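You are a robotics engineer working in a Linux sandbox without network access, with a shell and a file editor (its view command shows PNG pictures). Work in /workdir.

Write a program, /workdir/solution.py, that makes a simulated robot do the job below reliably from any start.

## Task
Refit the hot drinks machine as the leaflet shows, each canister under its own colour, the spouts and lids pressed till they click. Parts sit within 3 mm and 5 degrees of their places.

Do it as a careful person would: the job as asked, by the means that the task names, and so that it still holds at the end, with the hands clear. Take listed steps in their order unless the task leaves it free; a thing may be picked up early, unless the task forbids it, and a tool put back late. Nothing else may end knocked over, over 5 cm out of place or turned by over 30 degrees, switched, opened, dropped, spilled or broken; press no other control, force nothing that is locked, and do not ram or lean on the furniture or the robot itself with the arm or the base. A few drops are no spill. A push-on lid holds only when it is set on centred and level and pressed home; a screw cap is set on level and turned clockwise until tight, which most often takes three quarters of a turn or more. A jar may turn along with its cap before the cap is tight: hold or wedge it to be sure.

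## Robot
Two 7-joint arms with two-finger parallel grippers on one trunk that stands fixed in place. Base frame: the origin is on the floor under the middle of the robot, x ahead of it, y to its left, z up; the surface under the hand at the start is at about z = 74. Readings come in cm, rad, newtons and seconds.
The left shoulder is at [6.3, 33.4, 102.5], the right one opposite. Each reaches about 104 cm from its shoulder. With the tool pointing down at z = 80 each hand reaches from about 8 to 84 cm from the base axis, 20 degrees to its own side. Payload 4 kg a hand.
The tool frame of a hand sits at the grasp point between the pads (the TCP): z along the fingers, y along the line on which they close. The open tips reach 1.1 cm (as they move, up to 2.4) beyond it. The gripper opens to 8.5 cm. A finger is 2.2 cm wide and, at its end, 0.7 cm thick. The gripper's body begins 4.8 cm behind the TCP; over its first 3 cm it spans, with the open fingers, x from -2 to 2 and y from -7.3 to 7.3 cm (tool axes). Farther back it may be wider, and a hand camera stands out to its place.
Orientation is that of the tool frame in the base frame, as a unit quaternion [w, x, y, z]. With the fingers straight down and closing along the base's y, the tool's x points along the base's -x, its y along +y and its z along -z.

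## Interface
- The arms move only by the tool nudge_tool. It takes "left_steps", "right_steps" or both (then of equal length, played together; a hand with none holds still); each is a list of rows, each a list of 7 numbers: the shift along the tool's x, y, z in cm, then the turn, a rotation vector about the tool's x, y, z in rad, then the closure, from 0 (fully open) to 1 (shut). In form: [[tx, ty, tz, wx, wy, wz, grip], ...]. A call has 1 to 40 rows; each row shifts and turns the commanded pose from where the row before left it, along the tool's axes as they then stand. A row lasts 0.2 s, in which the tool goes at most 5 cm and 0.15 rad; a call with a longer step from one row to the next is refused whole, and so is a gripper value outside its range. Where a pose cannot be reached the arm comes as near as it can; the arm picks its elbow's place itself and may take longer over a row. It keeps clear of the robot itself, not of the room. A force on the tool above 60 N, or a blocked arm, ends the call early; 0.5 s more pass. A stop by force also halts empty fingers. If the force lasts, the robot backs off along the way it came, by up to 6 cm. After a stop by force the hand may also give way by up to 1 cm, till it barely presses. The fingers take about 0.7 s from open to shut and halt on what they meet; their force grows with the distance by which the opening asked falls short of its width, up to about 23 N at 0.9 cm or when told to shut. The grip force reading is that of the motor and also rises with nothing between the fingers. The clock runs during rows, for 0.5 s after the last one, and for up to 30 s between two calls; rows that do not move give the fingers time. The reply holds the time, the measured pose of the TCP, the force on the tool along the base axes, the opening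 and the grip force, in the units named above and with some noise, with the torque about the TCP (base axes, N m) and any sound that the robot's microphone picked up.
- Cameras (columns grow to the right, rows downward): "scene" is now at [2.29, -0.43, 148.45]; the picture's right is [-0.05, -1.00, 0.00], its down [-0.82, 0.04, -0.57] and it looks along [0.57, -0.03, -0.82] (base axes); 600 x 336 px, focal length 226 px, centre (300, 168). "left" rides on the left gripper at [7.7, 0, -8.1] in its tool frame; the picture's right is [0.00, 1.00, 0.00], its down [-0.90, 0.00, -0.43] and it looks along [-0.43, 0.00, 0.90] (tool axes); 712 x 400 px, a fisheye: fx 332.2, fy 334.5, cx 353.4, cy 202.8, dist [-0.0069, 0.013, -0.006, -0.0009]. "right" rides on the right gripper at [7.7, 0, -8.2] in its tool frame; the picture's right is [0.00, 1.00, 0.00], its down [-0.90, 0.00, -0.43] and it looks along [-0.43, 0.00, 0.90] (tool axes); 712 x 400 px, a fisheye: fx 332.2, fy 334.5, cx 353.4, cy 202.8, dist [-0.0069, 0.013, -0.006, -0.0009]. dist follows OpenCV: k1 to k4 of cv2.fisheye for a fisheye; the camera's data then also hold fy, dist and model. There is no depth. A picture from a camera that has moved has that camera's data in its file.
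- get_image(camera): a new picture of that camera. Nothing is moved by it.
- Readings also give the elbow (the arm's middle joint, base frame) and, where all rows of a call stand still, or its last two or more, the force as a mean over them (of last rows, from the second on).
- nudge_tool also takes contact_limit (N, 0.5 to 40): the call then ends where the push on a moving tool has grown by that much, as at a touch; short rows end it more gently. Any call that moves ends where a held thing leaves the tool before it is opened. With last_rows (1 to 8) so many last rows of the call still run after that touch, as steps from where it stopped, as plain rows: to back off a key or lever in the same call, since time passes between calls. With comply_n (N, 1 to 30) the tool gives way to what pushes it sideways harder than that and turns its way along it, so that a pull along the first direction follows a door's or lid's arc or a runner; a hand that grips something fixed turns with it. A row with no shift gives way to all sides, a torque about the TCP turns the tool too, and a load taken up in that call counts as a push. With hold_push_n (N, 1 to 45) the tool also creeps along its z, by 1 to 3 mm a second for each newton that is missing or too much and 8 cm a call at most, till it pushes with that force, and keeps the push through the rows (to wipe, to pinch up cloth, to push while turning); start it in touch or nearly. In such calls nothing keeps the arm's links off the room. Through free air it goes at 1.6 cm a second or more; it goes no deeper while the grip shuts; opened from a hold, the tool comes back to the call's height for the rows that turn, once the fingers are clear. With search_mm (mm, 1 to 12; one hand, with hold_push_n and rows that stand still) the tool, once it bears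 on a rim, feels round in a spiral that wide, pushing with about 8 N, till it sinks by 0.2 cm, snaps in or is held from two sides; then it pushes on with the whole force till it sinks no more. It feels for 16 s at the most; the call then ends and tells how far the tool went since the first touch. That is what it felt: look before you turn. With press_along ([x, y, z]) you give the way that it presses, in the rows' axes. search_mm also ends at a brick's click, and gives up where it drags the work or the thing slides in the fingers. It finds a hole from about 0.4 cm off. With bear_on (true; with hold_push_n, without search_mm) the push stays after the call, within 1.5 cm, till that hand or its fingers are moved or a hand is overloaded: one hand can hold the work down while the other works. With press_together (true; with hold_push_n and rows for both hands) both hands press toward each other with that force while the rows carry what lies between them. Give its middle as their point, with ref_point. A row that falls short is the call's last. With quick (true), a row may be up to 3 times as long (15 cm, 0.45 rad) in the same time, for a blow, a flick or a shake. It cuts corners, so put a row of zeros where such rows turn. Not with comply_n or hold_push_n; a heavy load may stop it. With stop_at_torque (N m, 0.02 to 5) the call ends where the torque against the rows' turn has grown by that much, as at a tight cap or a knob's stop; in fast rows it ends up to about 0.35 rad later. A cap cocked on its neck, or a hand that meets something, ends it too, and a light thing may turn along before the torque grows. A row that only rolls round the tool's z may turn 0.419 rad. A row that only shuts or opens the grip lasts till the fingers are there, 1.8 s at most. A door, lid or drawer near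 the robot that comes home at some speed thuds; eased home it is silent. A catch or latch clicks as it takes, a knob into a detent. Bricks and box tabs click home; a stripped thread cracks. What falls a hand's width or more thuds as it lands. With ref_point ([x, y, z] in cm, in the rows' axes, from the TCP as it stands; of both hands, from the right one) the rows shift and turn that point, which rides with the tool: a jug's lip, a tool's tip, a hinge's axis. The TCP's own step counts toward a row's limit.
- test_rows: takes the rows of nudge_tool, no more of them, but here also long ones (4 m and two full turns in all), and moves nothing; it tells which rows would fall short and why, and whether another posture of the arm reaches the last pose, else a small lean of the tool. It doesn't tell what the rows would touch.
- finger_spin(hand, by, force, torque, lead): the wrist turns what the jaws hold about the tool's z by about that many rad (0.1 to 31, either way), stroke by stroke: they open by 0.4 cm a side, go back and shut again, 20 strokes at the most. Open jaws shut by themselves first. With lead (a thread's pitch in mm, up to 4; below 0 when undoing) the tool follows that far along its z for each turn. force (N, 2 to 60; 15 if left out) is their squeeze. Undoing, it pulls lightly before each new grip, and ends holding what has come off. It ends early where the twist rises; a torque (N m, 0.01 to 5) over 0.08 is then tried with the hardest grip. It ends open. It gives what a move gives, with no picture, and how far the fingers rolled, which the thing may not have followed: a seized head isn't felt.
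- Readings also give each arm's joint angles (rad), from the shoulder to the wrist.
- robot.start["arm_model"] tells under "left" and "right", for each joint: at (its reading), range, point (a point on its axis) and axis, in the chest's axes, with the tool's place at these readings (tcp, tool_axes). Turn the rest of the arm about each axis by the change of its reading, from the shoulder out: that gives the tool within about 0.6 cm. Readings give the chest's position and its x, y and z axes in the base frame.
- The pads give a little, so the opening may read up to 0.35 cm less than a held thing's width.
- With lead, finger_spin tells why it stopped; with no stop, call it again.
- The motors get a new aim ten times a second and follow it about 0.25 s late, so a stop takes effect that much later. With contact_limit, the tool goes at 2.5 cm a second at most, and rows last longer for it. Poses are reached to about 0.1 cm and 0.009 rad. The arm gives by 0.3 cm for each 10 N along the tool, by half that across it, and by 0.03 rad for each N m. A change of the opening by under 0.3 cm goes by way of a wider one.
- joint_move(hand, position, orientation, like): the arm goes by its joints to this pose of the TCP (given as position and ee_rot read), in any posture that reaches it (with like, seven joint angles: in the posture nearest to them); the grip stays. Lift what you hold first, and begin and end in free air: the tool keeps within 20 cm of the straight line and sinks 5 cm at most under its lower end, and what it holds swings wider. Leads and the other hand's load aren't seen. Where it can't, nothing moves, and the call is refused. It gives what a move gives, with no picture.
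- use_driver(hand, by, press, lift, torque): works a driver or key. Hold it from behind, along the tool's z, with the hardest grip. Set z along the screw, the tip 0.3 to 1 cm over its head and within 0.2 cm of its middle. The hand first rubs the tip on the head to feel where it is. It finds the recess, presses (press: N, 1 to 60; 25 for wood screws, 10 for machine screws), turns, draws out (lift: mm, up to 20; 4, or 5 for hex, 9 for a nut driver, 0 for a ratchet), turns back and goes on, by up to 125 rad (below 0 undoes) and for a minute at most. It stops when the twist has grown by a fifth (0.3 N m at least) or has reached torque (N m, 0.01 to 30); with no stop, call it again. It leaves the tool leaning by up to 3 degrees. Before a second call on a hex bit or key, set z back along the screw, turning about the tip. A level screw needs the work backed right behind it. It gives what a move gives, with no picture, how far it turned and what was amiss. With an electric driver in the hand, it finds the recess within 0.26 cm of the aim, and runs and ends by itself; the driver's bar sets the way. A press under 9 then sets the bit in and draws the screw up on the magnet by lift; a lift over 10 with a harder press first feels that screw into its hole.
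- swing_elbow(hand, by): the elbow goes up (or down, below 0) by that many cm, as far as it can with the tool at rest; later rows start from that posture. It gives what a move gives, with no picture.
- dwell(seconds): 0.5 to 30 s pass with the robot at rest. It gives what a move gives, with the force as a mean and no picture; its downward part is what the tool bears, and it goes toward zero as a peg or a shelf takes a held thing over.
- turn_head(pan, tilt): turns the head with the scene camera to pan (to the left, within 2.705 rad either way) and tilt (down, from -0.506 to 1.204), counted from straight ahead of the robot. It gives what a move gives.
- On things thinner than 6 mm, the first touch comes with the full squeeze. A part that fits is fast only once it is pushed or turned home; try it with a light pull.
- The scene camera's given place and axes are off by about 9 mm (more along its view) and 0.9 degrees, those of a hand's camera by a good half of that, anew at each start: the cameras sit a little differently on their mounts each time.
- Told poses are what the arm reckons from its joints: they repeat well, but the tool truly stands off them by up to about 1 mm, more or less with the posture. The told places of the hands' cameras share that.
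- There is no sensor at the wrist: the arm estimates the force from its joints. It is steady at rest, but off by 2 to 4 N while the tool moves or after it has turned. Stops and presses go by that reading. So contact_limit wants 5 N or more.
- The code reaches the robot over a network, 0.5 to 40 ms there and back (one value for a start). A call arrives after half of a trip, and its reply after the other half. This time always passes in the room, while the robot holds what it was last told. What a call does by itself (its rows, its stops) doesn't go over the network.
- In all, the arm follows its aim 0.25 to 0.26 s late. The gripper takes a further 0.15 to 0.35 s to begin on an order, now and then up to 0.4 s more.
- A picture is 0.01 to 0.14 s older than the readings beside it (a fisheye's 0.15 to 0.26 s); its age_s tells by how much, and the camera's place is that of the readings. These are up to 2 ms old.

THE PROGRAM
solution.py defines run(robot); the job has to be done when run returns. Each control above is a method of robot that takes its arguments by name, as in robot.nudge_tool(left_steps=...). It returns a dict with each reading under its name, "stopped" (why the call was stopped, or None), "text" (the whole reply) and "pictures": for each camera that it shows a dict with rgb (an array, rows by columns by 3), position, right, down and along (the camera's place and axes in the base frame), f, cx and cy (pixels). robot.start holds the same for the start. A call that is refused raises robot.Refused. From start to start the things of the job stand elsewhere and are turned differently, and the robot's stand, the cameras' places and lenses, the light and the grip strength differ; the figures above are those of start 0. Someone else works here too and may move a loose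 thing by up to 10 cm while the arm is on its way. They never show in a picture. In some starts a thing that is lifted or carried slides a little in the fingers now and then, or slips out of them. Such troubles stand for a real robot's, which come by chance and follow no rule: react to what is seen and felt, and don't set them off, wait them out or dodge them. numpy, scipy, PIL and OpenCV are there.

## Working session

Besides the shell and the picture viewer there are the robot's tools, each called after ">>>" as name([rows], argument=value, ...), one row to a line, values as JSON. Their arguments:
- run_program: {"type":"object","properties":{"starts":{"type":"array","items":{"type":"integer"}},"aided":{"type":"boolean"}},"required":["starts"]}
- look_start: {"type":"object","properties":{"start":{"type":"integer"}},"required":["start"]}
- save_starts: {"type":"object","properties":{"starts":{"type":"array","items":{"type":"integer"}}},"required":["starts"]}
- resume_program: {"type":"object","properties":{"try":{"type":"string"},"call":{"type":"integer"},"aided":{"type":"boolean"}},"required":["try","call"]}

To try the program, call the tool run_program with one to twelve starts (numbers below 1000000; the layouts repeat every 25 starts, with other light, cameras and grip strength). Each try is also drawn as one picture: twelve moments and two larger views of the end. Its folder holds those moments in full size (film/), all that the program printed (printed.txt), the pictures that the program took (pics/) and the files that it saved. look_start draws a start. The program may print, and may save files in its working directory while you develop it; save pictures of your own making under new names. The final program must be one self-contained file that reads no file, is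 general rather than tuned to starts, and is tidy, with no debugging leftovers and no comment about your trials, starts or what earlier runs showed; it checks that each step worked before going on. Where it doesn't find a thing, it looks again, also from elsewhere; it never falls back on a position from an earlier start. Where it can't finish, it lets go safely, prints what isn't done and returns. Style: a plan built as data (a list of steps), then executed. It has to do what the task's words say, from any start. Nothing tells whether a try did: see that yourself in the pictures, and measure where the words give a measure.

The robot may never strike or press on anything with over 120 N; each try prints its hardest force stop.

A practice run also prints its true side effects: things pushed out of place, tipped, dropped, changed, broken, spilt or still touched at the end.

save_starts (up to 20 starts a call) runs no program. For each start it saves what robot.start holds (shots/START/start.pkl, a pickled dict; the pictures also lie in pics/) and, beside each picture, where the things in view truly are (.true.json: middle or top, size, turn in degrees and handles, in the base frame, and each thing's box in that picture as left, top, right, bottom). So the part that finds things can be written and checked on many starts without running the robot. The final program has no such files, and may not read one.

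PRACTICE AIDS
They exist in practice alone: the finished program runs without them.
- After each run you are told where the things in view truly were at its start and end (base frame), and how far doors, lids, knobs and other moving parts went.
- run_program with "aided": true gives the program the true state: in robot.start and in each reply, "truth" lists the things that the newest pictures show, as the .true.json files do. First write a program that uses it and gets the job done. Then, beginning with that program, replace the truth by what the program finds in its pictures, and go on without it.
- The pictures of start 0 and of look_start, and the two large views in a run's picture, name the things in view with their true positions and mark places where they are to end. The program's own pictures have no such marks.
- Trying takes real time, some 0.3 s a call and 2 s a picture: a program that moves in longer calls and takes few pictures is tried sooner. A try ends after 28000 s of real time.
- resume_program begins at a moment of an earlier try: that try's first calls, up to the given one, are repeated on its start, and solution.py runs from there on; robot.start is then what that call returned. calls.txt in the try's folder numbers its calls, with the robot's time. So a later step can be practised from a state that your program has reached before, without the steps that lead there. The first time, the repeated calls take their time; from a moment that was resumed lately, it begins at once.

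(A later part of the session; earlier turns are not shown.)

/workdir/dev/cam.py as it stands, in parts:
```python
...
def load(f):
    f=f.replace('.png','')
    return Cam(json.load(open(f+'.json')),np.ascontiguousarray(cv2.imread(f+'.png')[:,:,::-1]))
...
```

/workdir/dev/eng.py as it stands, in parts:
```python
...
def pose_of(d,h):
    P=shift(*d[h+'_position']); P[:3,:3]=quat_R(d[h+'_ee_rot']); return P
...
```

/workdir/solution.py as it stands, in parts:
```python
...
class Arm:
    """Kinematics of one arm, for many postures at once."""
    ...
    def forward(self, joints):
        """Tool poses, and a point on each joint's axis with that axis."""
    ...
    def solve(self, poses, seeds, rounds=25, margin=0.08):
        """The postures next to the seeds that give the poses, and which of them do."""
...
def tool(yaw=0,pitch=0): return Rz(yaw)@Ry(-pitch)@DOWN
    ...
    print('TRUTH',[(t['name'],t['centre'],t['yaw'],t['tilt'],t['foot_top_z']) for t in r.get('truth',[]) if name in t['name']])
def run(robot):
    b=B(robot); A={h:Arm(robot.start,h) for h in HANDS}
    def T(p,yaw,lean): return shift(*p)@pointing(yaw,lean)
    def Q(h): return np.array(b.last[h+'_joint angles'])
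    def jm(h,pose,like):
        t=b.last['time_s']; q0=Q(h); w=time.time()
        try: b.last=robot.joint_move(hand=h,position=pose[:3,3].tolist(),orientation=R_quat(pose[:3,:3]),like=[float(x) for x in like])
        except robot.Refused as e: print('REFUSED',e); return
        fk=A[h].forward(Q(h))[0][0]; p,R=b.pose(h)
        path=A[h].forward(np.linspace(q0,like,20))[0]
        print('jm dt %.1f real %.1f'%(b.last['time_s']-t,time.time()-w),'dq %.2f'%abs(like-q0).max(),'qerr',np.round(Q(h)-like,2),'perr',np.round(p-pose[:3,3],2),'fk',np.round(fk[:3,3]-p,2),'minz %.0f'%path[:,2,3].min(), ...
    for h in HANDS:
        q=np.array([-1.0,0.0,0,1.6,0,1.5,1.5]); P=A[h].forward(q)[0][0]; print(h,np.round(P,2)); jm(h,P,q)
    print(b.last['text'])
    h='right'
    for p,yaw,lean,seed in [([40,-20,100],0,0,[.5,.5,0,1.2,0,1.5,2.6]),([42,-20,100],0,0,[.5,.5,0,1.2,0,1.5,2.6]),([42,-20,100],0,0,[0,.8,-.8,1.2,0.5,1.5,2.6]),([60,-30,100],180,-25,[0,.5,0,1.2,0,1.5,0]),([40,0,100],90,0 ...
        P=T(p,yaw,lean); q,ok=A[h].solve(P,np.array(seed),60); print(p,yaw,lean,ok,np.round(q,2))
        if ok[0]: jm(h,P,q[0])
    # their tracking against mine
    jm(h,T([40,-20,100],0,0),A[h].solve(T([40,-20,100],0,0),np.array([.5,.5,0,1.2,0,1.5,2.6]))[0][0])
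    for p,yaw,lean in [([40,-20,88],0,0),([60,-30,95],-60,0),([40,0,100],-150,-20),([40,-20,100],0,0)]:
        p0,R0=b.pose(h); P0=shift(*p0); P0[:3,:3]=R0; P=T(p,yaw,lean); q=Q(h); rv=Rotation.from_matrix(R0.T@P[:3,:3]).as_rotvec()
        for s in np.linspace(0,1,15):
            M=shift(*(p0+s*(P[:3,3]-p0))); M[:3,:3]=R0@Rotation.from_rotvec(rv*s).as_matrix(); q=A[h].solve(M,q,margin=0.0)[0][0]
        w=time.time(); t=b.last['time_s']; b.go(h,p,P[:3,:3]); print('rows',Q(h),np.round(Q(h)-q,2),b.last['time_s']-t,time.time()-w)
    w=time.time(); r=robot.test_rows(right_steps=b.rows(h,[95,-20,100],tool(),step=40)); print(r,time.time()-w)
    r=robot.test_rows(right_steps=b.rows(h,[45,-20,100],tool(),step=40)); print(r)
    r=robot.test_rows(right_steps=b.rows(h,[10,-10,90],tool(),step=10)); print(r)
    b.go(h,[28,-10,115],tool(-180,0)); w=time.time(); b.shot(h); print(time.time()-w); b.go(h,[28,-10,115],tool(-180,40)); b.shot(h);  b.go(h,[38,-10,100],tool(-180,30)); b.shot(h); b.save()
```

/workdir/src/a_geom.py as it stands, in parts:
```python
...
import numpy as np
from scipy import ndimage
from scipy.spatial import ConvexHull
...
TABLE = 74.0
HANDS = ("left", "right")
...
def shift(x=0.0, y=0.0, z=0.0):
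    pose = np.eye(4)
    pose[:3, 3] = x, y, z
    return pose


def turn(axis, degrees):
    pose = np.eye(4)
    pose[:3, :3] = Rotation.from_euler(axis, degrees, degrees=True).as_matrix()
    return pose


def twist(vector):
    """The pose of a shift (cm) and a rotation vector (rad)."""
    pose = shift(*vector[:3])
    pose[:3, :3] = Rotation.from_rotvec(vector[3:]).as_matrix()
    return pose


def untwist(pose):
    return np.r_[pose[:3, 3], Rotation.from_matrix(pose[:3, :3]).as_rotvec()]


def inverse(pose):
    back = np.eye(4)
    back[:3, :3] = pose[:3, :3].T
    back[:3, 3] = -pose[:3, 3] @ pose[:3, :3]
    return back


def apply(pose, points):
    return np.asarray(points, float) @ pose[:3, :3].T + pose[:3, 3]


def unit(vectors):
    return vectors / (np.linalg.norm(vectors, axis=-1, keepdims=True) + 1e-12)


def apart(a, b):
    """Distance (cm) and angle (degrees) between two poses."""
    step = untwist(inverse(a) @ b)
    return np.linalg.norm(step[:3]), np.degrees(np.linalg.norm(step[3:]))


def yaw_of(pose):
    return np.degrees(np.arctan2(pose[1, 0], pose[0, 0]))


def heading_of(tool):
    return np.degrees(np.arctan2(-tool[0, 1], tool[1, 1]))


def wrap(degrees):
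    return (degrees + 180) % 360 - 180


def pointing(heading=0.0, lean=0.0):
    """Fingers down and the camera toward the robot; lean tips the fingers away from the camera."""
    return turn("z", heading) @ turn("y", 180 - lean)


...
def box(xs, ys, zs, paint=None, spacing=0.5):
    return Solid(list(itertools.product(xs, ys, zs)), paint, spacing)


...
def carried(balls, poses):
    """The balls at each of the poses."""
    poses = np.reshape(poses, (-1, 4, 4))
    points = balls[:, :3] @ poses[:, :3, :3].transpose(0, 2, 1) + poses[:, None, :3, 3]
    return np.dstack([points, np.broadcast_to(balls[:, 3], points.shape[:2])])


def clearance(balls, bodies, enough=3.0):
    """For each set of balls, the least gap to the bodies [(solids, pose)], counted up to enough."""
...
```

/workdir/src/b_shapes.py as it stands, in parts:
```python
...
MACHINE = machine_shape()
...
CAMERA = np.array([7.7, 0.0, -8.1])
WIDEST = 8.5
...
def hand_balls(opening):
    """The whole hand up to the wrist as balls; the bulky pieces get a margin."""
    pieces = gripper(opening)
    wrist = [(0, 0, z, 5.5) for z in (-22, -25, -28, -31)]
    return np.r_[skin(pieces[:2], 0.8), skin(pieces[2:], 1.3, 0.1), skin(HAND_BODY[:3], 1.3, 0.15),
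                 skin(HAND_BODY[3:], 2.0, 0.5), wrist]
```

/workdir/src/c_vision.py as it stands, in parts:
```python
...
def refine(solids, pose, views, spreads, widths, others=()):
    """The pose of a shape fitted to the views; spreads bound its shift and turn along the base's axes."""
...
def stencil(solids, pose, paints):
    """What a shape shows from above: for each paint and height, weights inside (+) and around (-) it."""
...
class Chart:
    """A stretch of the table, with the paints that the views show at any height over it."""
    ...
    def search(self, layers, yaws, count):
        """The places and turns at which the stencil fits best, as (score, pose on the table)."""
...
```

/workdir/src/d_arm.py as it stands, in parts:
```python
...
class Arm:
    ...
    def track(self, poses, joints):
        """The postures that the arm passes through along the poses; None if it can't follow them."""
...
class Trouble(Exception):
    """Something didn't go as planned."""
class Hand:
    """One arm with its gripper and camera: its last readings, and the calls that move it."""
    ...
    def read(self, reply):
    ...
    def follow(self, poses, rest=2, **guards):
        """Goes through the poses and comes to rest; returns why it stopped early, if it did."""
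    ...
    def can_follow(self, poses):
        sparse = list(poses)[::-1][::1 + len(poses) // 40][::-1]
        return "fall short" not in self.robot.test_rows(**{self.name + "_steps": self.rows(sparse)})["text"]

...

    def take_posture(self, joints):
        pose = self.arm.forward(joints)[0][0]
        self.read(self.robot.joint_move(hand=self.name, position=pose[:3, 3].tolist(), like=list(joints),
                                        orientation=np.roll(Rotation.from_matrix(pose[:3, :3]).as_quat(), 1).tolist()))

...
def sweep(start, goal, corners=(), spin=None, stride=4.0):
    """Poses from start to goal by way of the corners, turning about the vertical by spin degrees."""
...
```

```bash
cd /workdir; sed -i 's/^from scipy import ndimage$/from scipy import ndimage, optimize/' src/a_geom.py
cat >> src/b_shapes.py <<'E'


# The table, the wall, the leaflets at the back and the neighbouring jobs, in the machine's frame.
ROOM = [box((-150, 150), (-150, 150), (-10, 0), spacing=99), box((40, 60), (-150, 150), (0, 150), spacing=99),
        box((23, 60), (-150, 0), (0, 29), spacing=99), box((-40, 60), (50, 150), (0, 24), spacing=99),
        box((-40, 60), (-150, -55), (0, 6), spacing=99)]
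E
cat > src/e_world.py <<'E'
# ---------------------------------------------------------------- what stands where

class World:
    """The machine and the parts as last seen."""

    def __init__(self, hands):
        self.hands, self.machine, self.parts, self.sightings = hands, None, [], []

    @property
    def table(self):
        return self.machine[2, 3]

    def bodies(self, *without):
        """The machine and the parts that are neither held nor lost, as (solids, pose)."""
        return [(MACHINE, self.machine)] + [(part.kind.solids, part.pose) for part in self.parts
                                            if part not in without]

    def find_machine(self, view):
        chart = Chart([view], (25, 90), (-80, 80), TABLE)
        for _, guess in chart.search(stencil(MACHINE, np.eye(4), ("black",)), np.arange(-42, 43, 6), 4):
            pose, share, count = refine(MACHINE, guess, [view], (1, 1, 1, 0.015, 0.015, 0.05),
                                        ((10, 7, 5), (4, 3, 2, 1.5)))
            if share > 0.65 and count > 80:
                self.machine = shift(*pose[:3, 3]) @ turn("z", yaw_of(pose))
                return True
        return False

    def calibrate(self, view):
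        """Adds a sighting of the machine, and finds its pose and the cameras' mounts from all so far."""
        pose, share, count = refine(MACHINE, self.machine, [view], (1, 1, 1, 0.012, 0.012, 0.02),
                                    ((14, 10, 7), (5, 4, 3), (2, 1.5, 1.5)))
        print("calibrate", view.hand, round(share, 2), count, np.round(untwist(inverse(self.machine) @ pose), 3))  # dev
        if share < 0.65 or count < 60:
            return
        centre = shift(2, 0, 12)
        self.sightings.append((view, inverse(view.pose) @ pose @ centre))

        def unpack(values):
            return shift(*values[:3]) @ turn("z", values[3]), dict(zip(HANDS, values[4:].reshape(2, 6)))

        def misfit(values):
            machine, mounts = unpack(values)
            errors = [untwist(inverse(machine @ centre) @ seen.told @ twist(mounts[seen.hand]) @ local)
                      / np.repeat([0.06, 0.003], 3) / max(1, np.linalg.norm(local[:3, 3]) / 30)
                      for seen, local in self.sightings]
            return np.r_[np.concatenate(errors), values[4:] / np.tile([0.5, 0.5, 0.9, 0.01, 0.01, 0.01], 2),
                         (values[2] - TABLE) / 0.3]

        first = np.r_[self.machine[:3, 3], yaw_of(self.machine), np.concatenate([hand.mount for hand in self.hands])]
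        self.machine, mounts = unpack(optimize.least_squares(misfit, first, loss="soft_l1", f_scale=2, x_scale="jac").x)
        for hand in self.hands:
            hand.mount = mounts[hand.name]

    def correct(self, views):
        """Gives earlier views the mounts as now known."""
        for view in views:
            view.pose = view.told @ twist(self.hands[HANDS.index(view.hand)].mount)
E
cat > src/f_planner.py <<'E'
# ---------------------------------------------------------------- ways through the room

class Planner:
    """Finds grasps, viewpoints and free ways for the hands."""

    def __init__(self, world):
        self.world = world

    def obstacles(self, *without):
        return [(ROOM, self.world.machine), *self.world.bodies(*without)]

    def arm_is_clear(self, hand, postures, poses, obstacles):
        """Whether the links stay off the room, and the arm off the other arm and its own foot."""
        other, = (each for each in self.world.hands if each is not hand)
        links = hand.arm.links(postures)
        bulk = np.array([(0, 0, -2, 5), (0, 0, -8, 7.5), (6, 0, -12, 5), (2, 0, -17, 7), (0, 0, -24, 5.5)], float)
        ours = np.concatenate([links[:, 7:], carried(bulk, poses)], 1)
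        theirs = np.r_[other.arm.links(other.joints)[0], carried(bulk, other.pose)[0]]
        for moving, still in ((ours, theirs), (ours[:, 13:], links[0, :7])):
            gaps = np.linalg.norm(moving[:, :, None, :3] - still[:, :3], axis=-1) - moving[..., 3:] - still[:, 3]
            if gaps.min() < 1:
                return False
        return clearance(links[:, 7:], obstacles).min() > 0.5

    def detours(self, start, goal):
        """Corners of ways between two places that rise, cross (in front of the machine if need be) and sink."""
        machine, table = self.world.machine, self.world.table
        a, b = start[:3, 3], goal[:3, 3]
        top = max(a[2], b[2])
        ways = [(0 if min(a[2], b[2]) > table + 16 or np.linalg.norm(a - b) < 9 else 45, [])]
        for level in {max(top, table + height) for height in (18, 25, 33, 41, 49, 56)}:
            ends = apply(inverse(machine), [a, b])
            middles = [[ends.mean(0)]] + [[(min(x, ends[k, 0]), ends[k, 1], 0) for k in which]
                                          for x in (-3, -15) for which in ((0,), (1,), (0, 1))]
            for middle, rise, sink in itertools.product(middles, (1, 0.3, 0), (1, 0.3, 0)):
                corners = [(*a[:2], a[2] + rise * (level - a[2])),
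                           *[(*point[:2], level) for point in apply(machine, middle)],
                           (*b[:2], b[2] + sink * (level - b[2]))]
                low = [(1 - share) * max(0, table + 18 - end[2]) for share, end in ((rise, a), (sink, b))]
                ways.append((1.5 * sum(low), corners))
        found = {}
        for penalty, corners in ways:
            points = np.array([a, *corners, b])
            legs = np.linalg.norm(np.diff(points, axis=0), axis=1)
            corners = points[1:-1][(legs[:-1] > 0.5) & (np.linalg.norm(points[1:-1] - b, axis=1) > 0.5)]
            found.setdefault(corners.round().tobytes(), (penalty + legs.sum(), corners))
        return [corners for _, corners in sorted(found.values(), key=lambda way: way[0])]

    def routes(self, hand, start, joints, goal, balls, obstacles):
        """Free ways from start to goal, each with the posture in which it ends."""
        shoulder = hand.arm.points[1]
        bearings = [np.degrees(np.arctan2(*(pose[:3, 3] - 31 * pose[:3, 2] - shoulder)[1::-1])) for pose in (start, goal)]
        roll = np.degrees(joints[6] + np.cos(joints[5]) * joints[4]) * -hand.arm.side - wrap(bearings[1] - bearings[0])
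        spins = wrap(heading_of(goal) - heading_of(start)) + np.array([-360, 0, 360])
        spins = sorted(spins[abs(roll + spins) < 235], key=lambda spin: abs(spin) + 6 * max(0, abs(roll + spin) - 175))
        ends = clearance(carried(balls, [start, goal]), obstacles)
        ways = self.detours(start, goal)
        for wanted in (2.5, 1.0):
            failures = dict.fromkeys(spins, 0)
            for corners, spin in itertools.product(ways, spins):
                if failures[spin] > 5:
                    continue
                poses = sweep(start, goal, corners, spin)
                away = np.linalg.norm(poses[:, None, :3, 3] - [start[:3, 3], goal[:3, 3]], axis=-1)
                needed = np.minimum(wanted, (ends + 0.2 * np.maximum(0, away - 5)).min(1)) - 0.15
                if all((clearance(carried(balls, poses[part]), obstacles, wanted) >= needed[part]).all()
                       for part in (np.s_[2::4], np.s_[::4], np.s_[1::2])):
                    postures = hand.arm.track(poses, joints)
                    if postures is not None and self.arm_is_clear(hand, postures, poses, obstacles):
                        yield poses, postures[-1]
                    failures[spin] += 1

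    def reachable(self, hand, poses, obstacles):
        """Which of the poses the arm can take, clear of everything."""
        poses = np.array(poses)
        postures, good = hand.arm.guess(poses)
        for k in np.flatnonzero(good):
            good[k] = self.arm_is_clear(hand, postures[k:k + 1], poses[k:k + 1], obstacles[:2])
        return good

    def viewpoints(self, hand, eye, target, heading):
        """Poses that show the target, those closest to the wished-for eye and heading first."""
        inward = unit(np.r_[hand.arm.points[1, :2] - eye[:2], 0])
        wishes = []
        for pull, rise, swing, lean in itertools.product((0, 8, 16, 26, 38), (0, 10), (0, -25, 25), (-20, 0, 20, 40)):
            pose = shift(*eye + pull * inward + (0, 0, rise)) @ pointing(heading + swing, lean) @ shift(*-CAMERA)
            x, y, z = apply(inverse(pose), target) - CAMERA
            off_centre = np.hypot((np.degrees(np.arctan2(-x, z)) - 20) / 14, np.degrees(np.arctan2(y, z)) / 24)
            if off_centre < 2:
                wishes.append((pull / 10 + rise / 8 + abs(swing) / 25 + abs(lean) / 60 + off_centre ** 2, pose))
        poses = np.array([pose for _, pose in sorted(wishes, key=lambda wish: wish[0])]).reshape(-1, 4, 4)
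        obstacles = self.obstacles()
        for batch in np.array_split(poses, len(poses) // 12 + 1) if len(poses) else ():
            free = clearance(carried(hand_balls(WIDEST), batch), obstacles) > 2.5
            yield from batch[free & self.reachable(hand, batch, obstacles)]
E
cat > src/g_job.py <<'E'
# ---------------------------------------------------------------- doing the job

# Where each hand looks first: eye and target in the machine's frame, and heading; mirrored for the right hand.
SURVEY = [((-16, 24, 40), (-2, 22, 0), 0), ((-19, 3, 29), (0, 0, 11), 0), ((-13, -13, 30), (0, 0, 11), 60),
          ((4, 13, 44), (6, 25, 0), 90), ((22, 27, 42), (10, 24, 0), 180)]


class Job:
    """Carries out the plan's steps, checking each."""

    def __init__(self, robot):
        self.robot = robot
        self.hands = [Hand(robot, name) for name in HANDS]
        self.world = World(self.hands)
        self.planner = Planner(self.world)

    def travel(self, hand, goal):
        """Takes the hand to the goal along a free way; False if there is none."""
        balls = hand_balls(round(hand.opening, 1))
        routes = self.planner.routes(hand, hand.pose, hand.joints, goal, balls, self.planner.obstacles())
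        for poses, _ in itertools.islice(routes, 4):
            if hand.can_follow(poses):
                stopped = hand.follow(poses, 3)
                print("travel", hand.name, len(poses), np.round(apart(hand.pose, goal), 2), np.round(hand.joints - _, 2), stopped)  # dev
                if stopped:
                    raise Trouble(stopped)
                return True
            print("cannot follow")  # dev
        return False

    def park(self, hand):
        spot = shift(24, 58 * hand.arm.side, 115)
        if np.linalg.norm(hand.pose[:3, 3] - spot[:3, 3]) > 5:
            for swing in (0, 50, -50, 100, -100):
                if self.travel(hand, spot @ pointing(heading_of(hand.pose) + swing * hand.arm.side)):
                    return
            raise Trouble(f"no free way for the {hand.name} hand")

    def look(self, hand, eye, target, heading):
        for pose in itertools.islice(self.planner.viewpoints(hand, eye, target, heading), 3):
            if self.travel(hand, pose):
                return hand.view()
        return None

    def survey(self):
        world = self.world
        views = [hand.view(self.robot.start) for hand in self.hands]
        if not any(world.find_machine(view) for view in views):
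            raise Trouble("the machine is nowhere to be seen")
        for view in views:
            world.calibrate(view)
        for hand, other in zip(self.hands, self.hands[::-1]):
            self.park(other)
            mirror = np.array([1, hand.arm.side, 1])
            for eye, target, heading in SURVEY:
                view = self.look(hand, *apply(world.machine, mirror * [eye, target]),
                                 yaw_of(world.machine) + heading * hand.arm.side)
                if view:
                    views.append(view)
                    world.calibrate(view)
        world.correct(views)
        print("machine", world.machine[:3, 3], yaw_of(world.machine), [hand.mount for hand in self.hands])  # dev
        return views
E
cat > src/h_plan.py <<'E'
def run(robot):
    job = Job(robot)
    views = job.survey()
    import pickle
    pickle.dump((views, job.world.machine, [hand.mount for hand in job.hands]), open('survey.pkl', 'wb'))
E
cat > dev/rec.py <<'E'


# ---- development recorder
import pickle as _pickle, time as _time, traceback as _traceback
_run = run
class _Recorder:
    def __init__(s, robot): s._r = robot; s.start = robot.start; s.Refused = robot.Refused; s.log = []; s.spent = {}
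    def __getattr__(s, name):
        def call(**k):
            t = _time.time()
            try: r = getattr(s._r, name)(**k)
            except s._r.Refused as e: s.log.append((name, k, ('refused', str(e)))); raise
            s.spent[name] = s.spent.get(name, 0) + _time.time() - t
            s.log.append((name, k, r))
            if 'time_s' in r: s.now = r['time_s']
            return r
        return call
def run(robot):
    np.set_printoptions(suppress=True, linewidth=200, precision=3)
    global RECORDER
    rec = RECORDER = _Recorder(robot); t = _time.time(); rec.now = 0
    try: _run(rec)
    except Exception: _traceback.print_exc(); print(_traceback.format_exc())
    print('real %.0f s, sim %.0f s, calls %d' % (_time.time() - t, rec.now, len(rec.log)), {k: round(v) for k, v in rec.spent.items()})
    def pack(r):
        if not isinstance(r, dict) or not r.get('pictures'): return r
        return {**r, 'pictures': {c: {**p, 'rgb': cv2.imencode('.png', np.asarray(p['rgb'], np.uint8))[1]} for c, p in r['pictures'].items()}}
    _pickle.dump((pack(robot.start), [(n, k, pack(r)) for n, k, r in rec.log]), open('log.pkl', 'wb'))
E
cat > build.py <<'E'
import glob,sys,re
final=len(sys.argv)>1 and sys.argv[1]=='final'
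text='\n\n'.join(open(f).read().rstrip('\n')+'\n' for f in sorted(glob.glob('/workdir/src/[a-z]_*.py')))
if final: text=''.join(l for l in text.splitlines(True) if not l.rstrip().endswith('# dev'))
else: text+=open('/workdir/dev/rec.py').read()
open('/workdir/solution.py','w').write(text); compile(text,'solution.py','exec'); print(len(text.splitlines()),'lines')
E
python3 - <<'E'
p='/workdir/src/h_plan.py'
open(p,'w').write('''def run(robot):
    job = Job(robot)
    job.survey()
''')
p='/workdir/src/f_planner.py'; s=open(p).read()
s=s.replace('''        return [(ROOM, self.world.machine), *self.world.bodies(*without)]''','''        unseen = [] if self.world.parts else [(UNSEEN, self.world.machine)]
        return [(ROOM, self.world.machine), *self.world.bodies(*without), *unseen]''')
open(p,'w').write(s)
E
echo 'UNSEEN = [box((-40, 60), (-150, 150), (0, 12), spacing=99)]' >> src/b_shapes.py
sed -i 's/\[a-d\]_\*/[a-z]_*/' dev/eng.py
cat >> dev/eng.py <<'E'
np.set_printoptions(suppress=True, linewidth=200, precision=3)
def unpack(r):
    if not isinstance(r, dict) or not r.get('pictures'): return r
    return {**r, 'pictures': {c: {**p, 'rgb': cv2.imdecode(p['rgb'],1)} for c, p in r['pictures'].items()}}
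def loadlog(run):
    run=glob.glob(f'/workdir/runs/{run}*')[0]
    start,log=pickle.load(open(run+'/log.pkl','rb'))
    return unpack(start),[(n,k,unpack(r)) for n,k,r in log]
class Replay:
    class Refused(Exception): pass
    def __init__(s,run): s.start,s.log=loadlog(run); s.i=0
    def __getattr__(s,name):
        def call(**k):
            n,kk,r=s.log[s.i]; s.i+=1
            assert n==name,(s.i,n,name)
            if isinstance(r,tuple): raise s.Refused(r[1])
            return r
        return call
class Kin:
    """kinematic stand-in for the robot: no pictures but those of the start"""
    class Refused(Exception): pass
    def __init__(s,start):
        s.start=start; s.state={k:v for k,v in start.items() if k!='pictures'}; s.A={h:Arm(start,h) for h in HANDS}; s.rowcount=0; s.trace=[]
        s.P={h:pose_of(start,h) for h in HANDS}
    def put(s,h,P,q):
        s.P[h]=P; s.state={**s.state,h+'_position':list(P[:3,3]),h+'_ee_rot':list(np.roll(Rotation.from_matrix(P[:3,:3]).as_quat(),1)),h+'_joint angles':list(q),'stopped':None}
    def nudge_tool(s,**k):
        for h in HANDS:
            if h+'_steps' not in k: continue
            P=s.P[h]; q=np.array(s.state[h+'_joint angles'])
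            for r in k[h+'_steps']:
                assert np.linalg.norm(r[:3])<=5 and np.linalg.norm(r[3:6])<=.15,r
                P=P@twist(np.array(r[:6])); (q,),(ok,)=s.A[h].solve(P,q,10,0.0); s.rowcount+=1; s.trace.append((h,P,q))
                if not ok: print('KIN short',h,np.round(q,2))
            s.put(h,P,q); s.state[h+'_grip_width']=8.5*(1-r[6])
        return s.state
    def test_rows(s,**k): return {'text':'every row is in reach'}
    def joint_move(s,hand,position,orientation,like):
        s.put(hand,s.A[hand].forward(like)[0][0],like); return s.state
    def get_image(s,camera): return s.start
E
cat > /tmp/t.py <<'E'
import sys,time; sys.path.insert(0,'/workdir/dev')
from eng import *
for s in map(int,sys.argv[1:]):
    d=pickle.load(open(f'/workdir/shots/{s}/start.pkl','rb')); R=Kin(d); job=Job(R); t=time.time()
    cal=job.world.calibrate; n=[0]
    def c(v):
        n[0]+=1
        if n[0]<=2: cal(v)
        else: print('   eye',apply(inverse(job.world.machine),apply(v.tool,CAMERA)).round(),round(heading_of(v.tool)),round(np.degrees(np.arccos(-v.tool[2,2]))),round(time.time()-t,1))
    job.world.calibrate=c; job.survey(); print(s,R.rowcount,time.time()-t)
E
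OMP_NUM_THREADS=1 python3 /tmp/t.py 0 7 20 4 | grep -v ^travel
```

```text
calibrate left 0.9 556 [ 0.25  -0.029 -0.135  0.003  0.002 -0.   ]
calibrate right 0.9 465 [-0.276 -0.093  0.074  0.003  0.005  0.001]
   eye [-16.  24.  40.] 0 0 3.4
   eye [-19.   3.  29.] 0 20 3.6
   eye [-13. -13.  30.] 60 20 3.9
   eye [ 4. 13. 44.] 90 0 4.1
   eye [22. 27. 42.] -180 0 4.4
   eye [-16. -24.  40.] 0 0 5.3
   eye [-19.  -3.  29.] 0 20 5.5
   eye [-13.  13.  30.] -60 20 5.7/tmp/t.py:9: RuntimeWarning: invalid value encountered in arccos
  else: print('   eye',apply(inverse(job.world.machine),apply(v.tool,CAMERA)).round(),round(heading_of(v.tool)),round(np.degrees(np.arccos(-v.tool[2,2]))),round(time.time()-t,1))
Traceback (most recent call last):
  File "/tmp/t.py", line 10, in <module>
    job.world.calibrate=c; job.survey(); print(s,R.rowcount,time.time()-t)
                           ~~~~~~~~~~^^
  File "/workdir/src/g_job.py", line 60, in survey
    world.calibrate(view)
    ~~~~~~~~~~~~~~~^^^^^^
  File "/tmp/t.py", line 9, in c
    else: print('   eye',apply(inverse(job.world.machine),apply(v.tool,CAMERA)).round(),round(heading_of(v.tool)),round(np.degrees(np.arccos(-v.tool[2,2]))),round(time.time()-t,1))
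                                                                                                                  ~~~~~^^^^^^^^^^^^^^^^^^^^^^^^^^^^^^^^^^^^^
ValueError: cannot convert float NaN to integer
```

```bash
cd /workdir; sed -i 's/np.arccos(-v.tool\[2,2\])/np.arccos(min(1,-v.tool[2,2]))/' /tmp/t.py; sed -i "s/else: print('   eye',\(.*\))$/else: print('  ',\1,end=';')/" /tmp/t.py; cp /tmp/t.py dev/kinsurvey.py; (OMP_NUM_THREADS=1 python3 /tmp/t.py `seq 0 12` > /tmp/o1 2>&1 &  OMP_NUM_THREADS=1 python3 /tmp/t.py `seq 13 24` >/tmp/o2 2>&1; wait); cat /tmp/o1 /tmp/o2 | sed 's/travel.*//' | grep -v ^calib | tr -d '\n' | sed 's/;\([0-9]* [0-9]* [0-9]*\.[0-9]*\)/ => \1\n/g' | tr -s ' ' | sed 's/machine/\n/g' | grep -v array | cut -c1-330
```

```text
 [-16. 24. 40.] 0 0 2.1; [-19. 3. 29.] 0 20 2.3; [-13. -13. 30.] 60 20 2.4; [ 4. 13. 44.] 90 0 2.5; [22. 27. 42.] -180 0 2.7; [-16. -24. 40.] 0 0 3.2; [-19. -3. 29.] 0 20 3.3; [-13. 13. 30.] -60 20 3.5; [ 4. -13. 44.] -90 0 3.6; [ 22. -27. 42.] -180 0 3.8;
```

```bash
cd /workdir; cat /tmp/o1 /tmp/o2 | grep -v ^calib | python3 -c "
import sys,re
t=sys.stdin.read()
t=re.sub(r'travel[^\n]*\n','',t); t=re.sub(r'machine[^\n]*\n',' => ',t); t=re.sub(r' +',' ',t).replace('.]',']').replace('. ',' ')
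t=re.sub(r' \d+\.\d;',';',t)
print(t)"
```

```text
 [-16 24 40] 0 0; [-19 3 29] 0 20; [-13 -13 30] 60 20; [ 4 13 44] 90 0; [22 27 42] -180 0; [-16 -24 40] 0 0; [-19 -3 29] 0 20; [-13 13 30] -60 20; [ 4 -13 44] -90 0; [ 22 -27 42] -180 0; => 0 226 3.79801344871521
 [-16 24 40] 0 0; [-19 3 29] 0 20; [-13 -13 30] 60 20; [ 4 13 44] 90 0; [22 27 42] -180 0; [-16 -24 40] 0 0; [ 4 -13 44] -90 0; [ 22 -27 42] -180 0; => 1 133 7.716037034988403
 [-16 24 40] 0 0; [-19 3 29] 0 20; [ 4 13 44] 90 0; [22 27 42] 180 0; [-16 -24 40] 0 0; [-19 -3 29] 0 20; [-13 13 30] -60 20; [ 4 -13 44] -90 0; [ 22 -27 42] 180 0; => 2 249 8.119410753250122
 [-16 24 40] 0 0; [-19 3 29] 0 20; [-13 -13 30] 60 20; [ 4 13 44] 90 0; [22 27 42] -155 0; [-16 -24 40] 0 0; [-19 -3 29] 0 20; [-16 6 30] -60 0; [ 4 -13 44] -115 0; [ 15 -30 42] -180 20; => 3 272 4.698874235153198
 [-16 24 40] 0 0; [-19 3 29] 0 20; [-13 -13 30] 60 20; [ 4 13 44] 90 0; [14 26 42] -180 20; [-16 -24 40] 0 0; [-19 -3 29] 0 20; [-18 6 30] -35 20; [ -3 -17 44] -90 0; [ 14 -29 42] -180 20; => 4 261 4.802046298980713
 [-16 24 40] 0 0; [-19 3 29] 0 20; [-13 -13 30] 60 20; [ 4 13 44] 90 0; [22 27 42] 180 0; [-16 -24 40] 0 0; [-19 -3 29] 0 20; [-13 13 30] -60 20; [ 4 -13 44] -90 0; [ 22 -27 42] 180 0; => 5 149 3.320009708404541
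 [-16 24 40] 0 0; [-19 3 29] 0 20; [-13 -13 30] 60 20; [ 4 13 44] 90 0; [22 27 42] -180 0; [-16 -24 40] 0 0; [-19 -3 29] 0 20; [-13 13 30] -60 20; [ 4 -13 44] -90 0; [ 22 -27 42] -180 0; => 6 231 3.5360872745513916
 [-16 24 40] 0 0; [-19 3 29] 0 20; [-13 -13 30] 60 20; [ 4 13 44] 90 0; [22 27 42] 180 0; [-16 -24 40] 0 0; [-19 -3 29] 0 20; [-17 -2 30] -60 0; [ 4 -13 44] -90 0; [ 16 -32 42] 180 20; => 7 255 3.871042490005493
 [-16 24 40] 0 0; [-19 3 29] 0 20; [-13 -13 30] 60 20; [ 4 13 44] 90 0; [14 28 42] 180 20; [-16 -24 40] 0 0; [-19 -3 29] 0 20; [ 4 -13 44] -90 0; [ 14 -27 42] 180 20; => 8 146 3.3968636989593506
KIN short right [-1.32 0.03 -1.4 1.53 0.03 1.61 3.05]
 [-16 24 40] 0 0; [-19 3 29] 0 20; [-13 -13 30] 60 20; [ 4 13 44] 90 0; [14 29 42] -180 20; [-16 -24 40] 0 0; [-19 -3 29] 0 20; [-13 13 30] -60 20; [ 4 -13 44] -90 0; [ 14 -27 42] -180 20; => 9 151 2.544602394104004
 [-16 24 40] 0 0; [-19 3 29] 0 20; [-13 -13 30] 60 20; [ 4 13 44] 90 0; [14 27 42] 180 20; [-16 -24 40] 0 0; [ -3 -17 44] -90 0; [ 14 -29 42] 180 20; => 10 140 6.588841438293457
 [-16 24 40] 0 0; [-19 3 29] 0 20; [-13 -13 30] 60 20; [ 4 13 44] 90 0; [14 28 42] 180 20; [-16 -24 40] 0 0; [-19 -3 29] 0 20; [-13 13 30] -60 20; [ 4 -13 44] -90 0; [ 14 -27 42] 180 20; => 11 151 3.287442684173584
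 [-16 24 40] 0 0; [-19 3 29] 0 20; [-13 -13 30] 60 20; [ 4 13 44] 90 0; [22 27 42] 180 0; [-16 -24 40] 0 0; [-19 -3 29] 0 20; [ 4 -13 44] -90 0; [ 22 -27 42] 180 0; => 12 142 3.4512710571289062
 [-16 24 40] 0 0; [-19 3 29] 0 20; [-13 -13 30] 60 20; [ 4 13 44] 90 0; [22 27 42] 180 0; [-16 -24 40] 0 0; [ 4 -13 44] -90 0; [ 22 -27 42] 180 0; => 13 137 7.999655246734619
 [-16 24 40] -1 0; [-19 3 29] -1 20; [-13 -13 30] 59 20; [ 4 13 44] 89 0; [14 28 42] 179 20; [-16 -24 40] -1 0; [ 4 -13 44] -91 0; [ 14 -28 42] 179 20; => 14 137 7.727117538452148
 [-16 24 40] 0 0; [-19 3 29] 0 20; [-13 -13 30] 60 20; [ 4 13 44] 90 0; [14 28 42] -180 20; [-16 -24 40] 0 0; [-19 -3 29] 0 20; [-13 13 30] -60 20; [ 4 -13 44] -90 0; [ 14 -28 42] -180 20; => 15 153 3.3191051483154297
 [-16 24 40] 0 0; [-19 3 29] 0 20; [-13 -13 30] 60 20; [ 4 13 44] 90 0; [22 27 42] 180 0; [-16 -24 40] 0 0; [-19 -3 29] 0 20; [-13 13 30] -60 20; [ 4 -13 44] -90 0; [ 22 -27 42] 180 0; => 16 144 3.482720375061035
 [-16 24 40] 0 0; [-19 3 29] 0 20; [-13 -13 30] 60 20; [ 4 13 44] 90 0; [22 27 42] 180 0; [-16 -24 40] 0 0; [-19 -3 29] 0 20; [-13 13 30] -60 20; [ 4 -13 44] -90 0; [ 22 -27 42] 180 0; => 17 230 3.9165198802948
 [-16 24 40] -1 0; [-19 3 29] -1 20; [-13 -13 30] 59 20; [ 4 13 44] 89 0; [14 25 42] 179 20; [-22 -29 40] -1 0; [ 15 -30 42] 179 20; => 18 168 8.510345935821533
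 [-16 24 40] 0 0; [-19 3 29] 0 20; [-13 -13 30] 60 20; [ 4 13 44] 90 0; [14 28 42] 180 20; [-16 -24 40] 0 0; [-19 -3 29] 0 20; [-13 13 30] -60 20; [ 4 -13 44] -90 0; [ 14 -28 42] 180 20; => 19 224 3.2183473110198975
 [-16 24 40] 0 0; [-19 3 29] 0 20; [-16 -6 30] 60 0; [ 4 13 44] 115 0; [15 30 42] -180 20; [-16 -24 40] 0 0; [-19 -3 29] 0 20; [-13 13 30] -60 20; [ 4 -13 44] -90 0; [ 14 -25 42] -180 20; => 20 189 2.9213857650756836
 [-16 24 40] 0 0; [-19 3 29] 0 20; [-13 -13 30] 60 20; [ 4 13 44] 90 0; [22 27 42] 180 0; [-16 -24 40] 0 0; [ 4 -13 44] -90 0; [ 22 -27 42] 180 0; => 21 136 7.084797620773315
 [-16 24 40] 0 0; [-19 3 29] 0 20; [-13 -13 30] 60 20; [ 4 13 44] 90 0; [14 26 42] 180 20; [-16 -24 40] 0 0; [ 14 -29 42] 180 20; => 22 142 5.181751728057861
 [-16 24 40] 0 0; [-19 3 29] 0 20; [-13 -13 30] 60 20; [ 4 13 44] 90 0; [22 27 42] 180 0; [-16 -24 40] 0 0; [-19 -3 29] 0 20; [-13 13 30] -60 20; [ 4 -13 44] -90 0; [ 22 -27 42] 180 0; => 23 149 2.4535017013549805
 [-16 24 40] 0 0; [-19 3 29] 0 20; [-13 -13 30] 60 20; [ 4 13 44] 90 0; [14 25 42] 180 20; [-16 -24 40] 0 0; [-17 6 30] -60 0; [ 4 -13 44] -115 0; [ 14 -30 42] 180 20; => 24 212 6.88488507270813
```

```bash
cd /workdir; cat > /tmp/t2.py <<'E'
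import sys,time; sys.path.insert(0,'/workdir/dev')
from eng import *
s=int(sys.argv[1])
d=pickle.load(open(f'/workdir/shots/{s}/start.pkl','rb')); R=Kin(d); job=Job(R); t=time.time()
cal=job.world.calibrate; n=[0]
def c(v):
    n[0]+=1
    if n[0]<=2: cal(v)
    else: print('  eye',apply(inverse(job.world.machine),apply(v.tool,CAMERA)).round(),round(heading_of(v.tool)),job.hands[HANDS.index(v.hand)].joints)
job.world.calibrate=c
tr=Arm.track
def track(self,poses,q):
    r=tr(self,poses,q)
    if r is None:
        for k in range(1,len(poses)+1):
            if tr(self,poses[:k],q) is None: break
        print('track fail',k,len(poses),tr(self,poses[:k-1],q)[-1] if k>1 else q)
    return r
Arm.track=track
ac=Planner.arm_is_clear
def a(self,hand,postures,poses,obs):
    r=ac(self,hand,postures,poses,obs)
    if not r: print('not clear',len(poses),postures[-1])
    return r
Planner.arm_is_clear=a
job.survey()
E
OMP_NUM_THREADS=1 python3 /tmp/t2.py 1 | uniq | head -60
```

```text
calibrate left 0.84 422 [0.007 0.002 0.005 0.001 0.005 0.   ]
calibrate right 0.94 493 [ 0.265  0.508 -1.128 -0.006  0.005  0.013]
travel right 14 [0. 0.] [-0.01  0.01  0.01 -0.   -0.01 -0.01  0.02] None
travel left 3 [0. 0.] [ 0.  0. -0. -0.  0.  0. -0.] None
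  eye [-16.  24.  40.] 0 [-0.22   0.239 -0.587  1.587  0.134  1.357  2.759]
travel left 6 [0. 0.] [-0. -0. -0.  0. -0.  0.  0.] None
  eye [-19.   3.  29.] 0 [ 0.426  0.369 -0.579  1.762  0.608  0.945  1.854]
travel left 9 [0. 0.] [ 0. -0. -0.  0. -0. -0. -0.] None
  eye [-13. -13.  30.] 60 [ 0.812  0.703 -0.309  1.112  0.494  1.551  0.964]
travel left 8 [0. 0.] [ 0. -0. -0. -0.  0.  0. -0.] None
  eye [ 4. 13. 44.] 90 [ 0.111  0.511 -0.262  1.027  0.127  1.618  1.236]
travel left 13 [0. 0.] [ 0.  0.  0. -0. -0.  0. -0.] None
  eye [22. 27. 42.] -180 [ 0.125  0.781  0.079  0.58  -0.056  1.781 -0.082]
travel left 14 [0. 0.] [-0.  0.  0. -0. -0. -0.  0.] None
travel right 10 [0. 0.] [ 0.    0.    0.01 -0.   -0.   -0.    0.01] None
  eye [-16. -24.  40.] 0 [ 2.374 -0.442  1.749  1.635  0.439  1.437  2.473]
track fail 6 6 [ 3.026 -0.417  2.018  1.82   0.712  1.061  1.865]
track fail 7 7 [ 3.034 -0.435  1.976  1.802  0.749  1.097  1.82 ]
track fail 7 7 [ 3.023 -0.414  2.015  1.816  0.709  1.065  1.869]
track fail 6 7 [ 2.999 -0.396  1.986  1.779  0.678  1.109  1.904]
track fail 7 7 [ 3.034 -0.428  1.98   1.796  0.739  1.1    1.83 ]
track fail 6 7 [ 2.988 -0.388  1.971  1.759  0.665  1.132  1.921]
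track fail 6 6 [ 3.026 -0.417  2.018  1.82   0.712  1.061  1.865]
track fail 7 7 [ 3.034 -0.435  1.976  1.802  0.749  1.097  1.82 ]
track fail 7 7 [ 3.023 -0.414  2.015  1.816  0.709  1.065  1.869]
track fail 6 7 [ 2.999 -0.396  1.986  1.779  0.678  1.109  1.904]
track fail 7 7 [ 3.034 -0.428  1.98   1.796  0.739  1.1    1.83 ]
track fail 6 7 [ 2.988 -0.388  1.971  1.759  0.665  1.132  1.921]
track fail 6 6 [ 3.034 -0.273  1.98   1.974  0.961  0.949  1.593]
track fail 6 6 [ 3.034 -0.249  1.997  1.96   0.923  0.943  1.635]
track fail 6 7 [ 3.034 -0.24   2.003  1.952  0.906  0.943  1.653]
track fail 6 6 [ 3.034 -0.239  2.003  1.952  0.905  0.944  1.654]
track fail 6 7 [ 3.028 -0.229  2.003  1.942  0.888  0.947  1.675]
track fail 7 7 [ 3.034 -0.267  1.984  1.971  0.951  0.948  1.604]
track fail 6 6 [ 3.034 -0.273  1.98   1.974  0.961  0.949  1.593]
track fail 6 6 [ 3.034 -0.249  1.997  1.96   0.923  0.943  1.635]
track fail 6 7 [ 3.034 -0.24   2.003  1.952  0.906  0.943  1.653]
track fail 6 6 [ 3.034 -0.239  2.003  1.952  0.905  0.944  1.654]
track fail 6 7 [ 3.028 -0.229  2.003  1.942  0.888  0.947  1.675]
track fail 7 7 [ 3.034 -0.267  1.984  1.971  0.951  0.948  1.604]
track fail 7 7 [ 3.014 -0.477  1.922  1.819  0.752  1.01   2.148]
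track fail 44 48 [ 3.034 -0.368  2.222  1.817  0.273  0.806 -2.991]
track fail 8 8 [ 3.017 -0.469  1.913  1.8    0.742  1.026  2.162]
track fail 44 48 [ 3.034 -0.353  2.227  1.801  0.249  0.829 -2.971]
track fail 8 8 [ 3.012 -0.474  1.92   1.816  0.748  1.014  2.153]
track fail 45 49 [ 3.034 -0.366  2.223  1.815  0.27   0.809 -2.989]
track fail 8 8 [ 3.034 -0.692  1.629  1.781  1.04   1.231  1.934]
track fail 44 49 [ 3.034 -0.332  2.236  1.773  0.216  0.865 -2.944]
track fail 8 8 [ 3.014 -0.466  1.909  1.795  0.737  1.033  2.167]
track fail 44 48 [ 3.034 -0.349  2.229  1.796  0.243  0.835 -2.966]
track fail 9 9 [ 3.034 -0.692  1.629  1.781  1.04   1.231  1.934]
track fail 44 49 [ 3.034 -0.323  2.239  1.761  0.204  0.882 -2.933]
track fail 7 7 [ 3.014 -0.477  1.922  1.819  0.752  1.01   2.148]
track fail 44 48 [ 3.034 -0.368  2.222  1.817  0.273  0.806 -2.991]
track fail 8 8 [ 3.017 -0.469  1.913  1.8    0.742  1.026  2.162]
track fail 44 48 [ 3.034 -0.353  2.227  1.801  0.249  0.829 -2.971]
track fail 8 8 [ 3.012 -0.474  1.92   1.816  0.748  1.014  2.153]
track fail 45 49 [ 3.034 -0.366  2.223  1.815  0.27   0.809 -2.989]
track fail 8 8 [ 3.034 -0.692  1.629  1.781  1.04   1.231  1.934]
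track fail 44 49 [ 3.034 -0.332  2.236  1.773  0.216  0.865 -2.944]
```

```bash
cd /workdir; python3 - <<'E'
p='/workdir/src/d_arm.py'; s=open(p).read()
s=s.replace('''    def take_posture(''','''    def raise_elbow(self):
        before, pose, t = self.joints, self.pose, self.robot.now  # dev
        self.read(self.robot.swing_elbow(hand=self.name, by=30))
        print("elbow", before, self.joints, np.round(apart(pose, self.pose), 2), round(self.robot.now - t, 1))  # dev

    def take_posture(''')
open(p,'w').write(s)
p='/workdir/src/g_job.py'; s=open(p).read()
s=s.replace('''        balls = hand_balls(round(hand.opening, 1))
''','''        if abs(hand.joints[2]) > 0.4:
            hand.raise_elbow()
        balls = hand_balls(round(hand.opening, 1))
''')
open(p,'w').write(s)
E
python3 build.py
```

```text
934 lines
```

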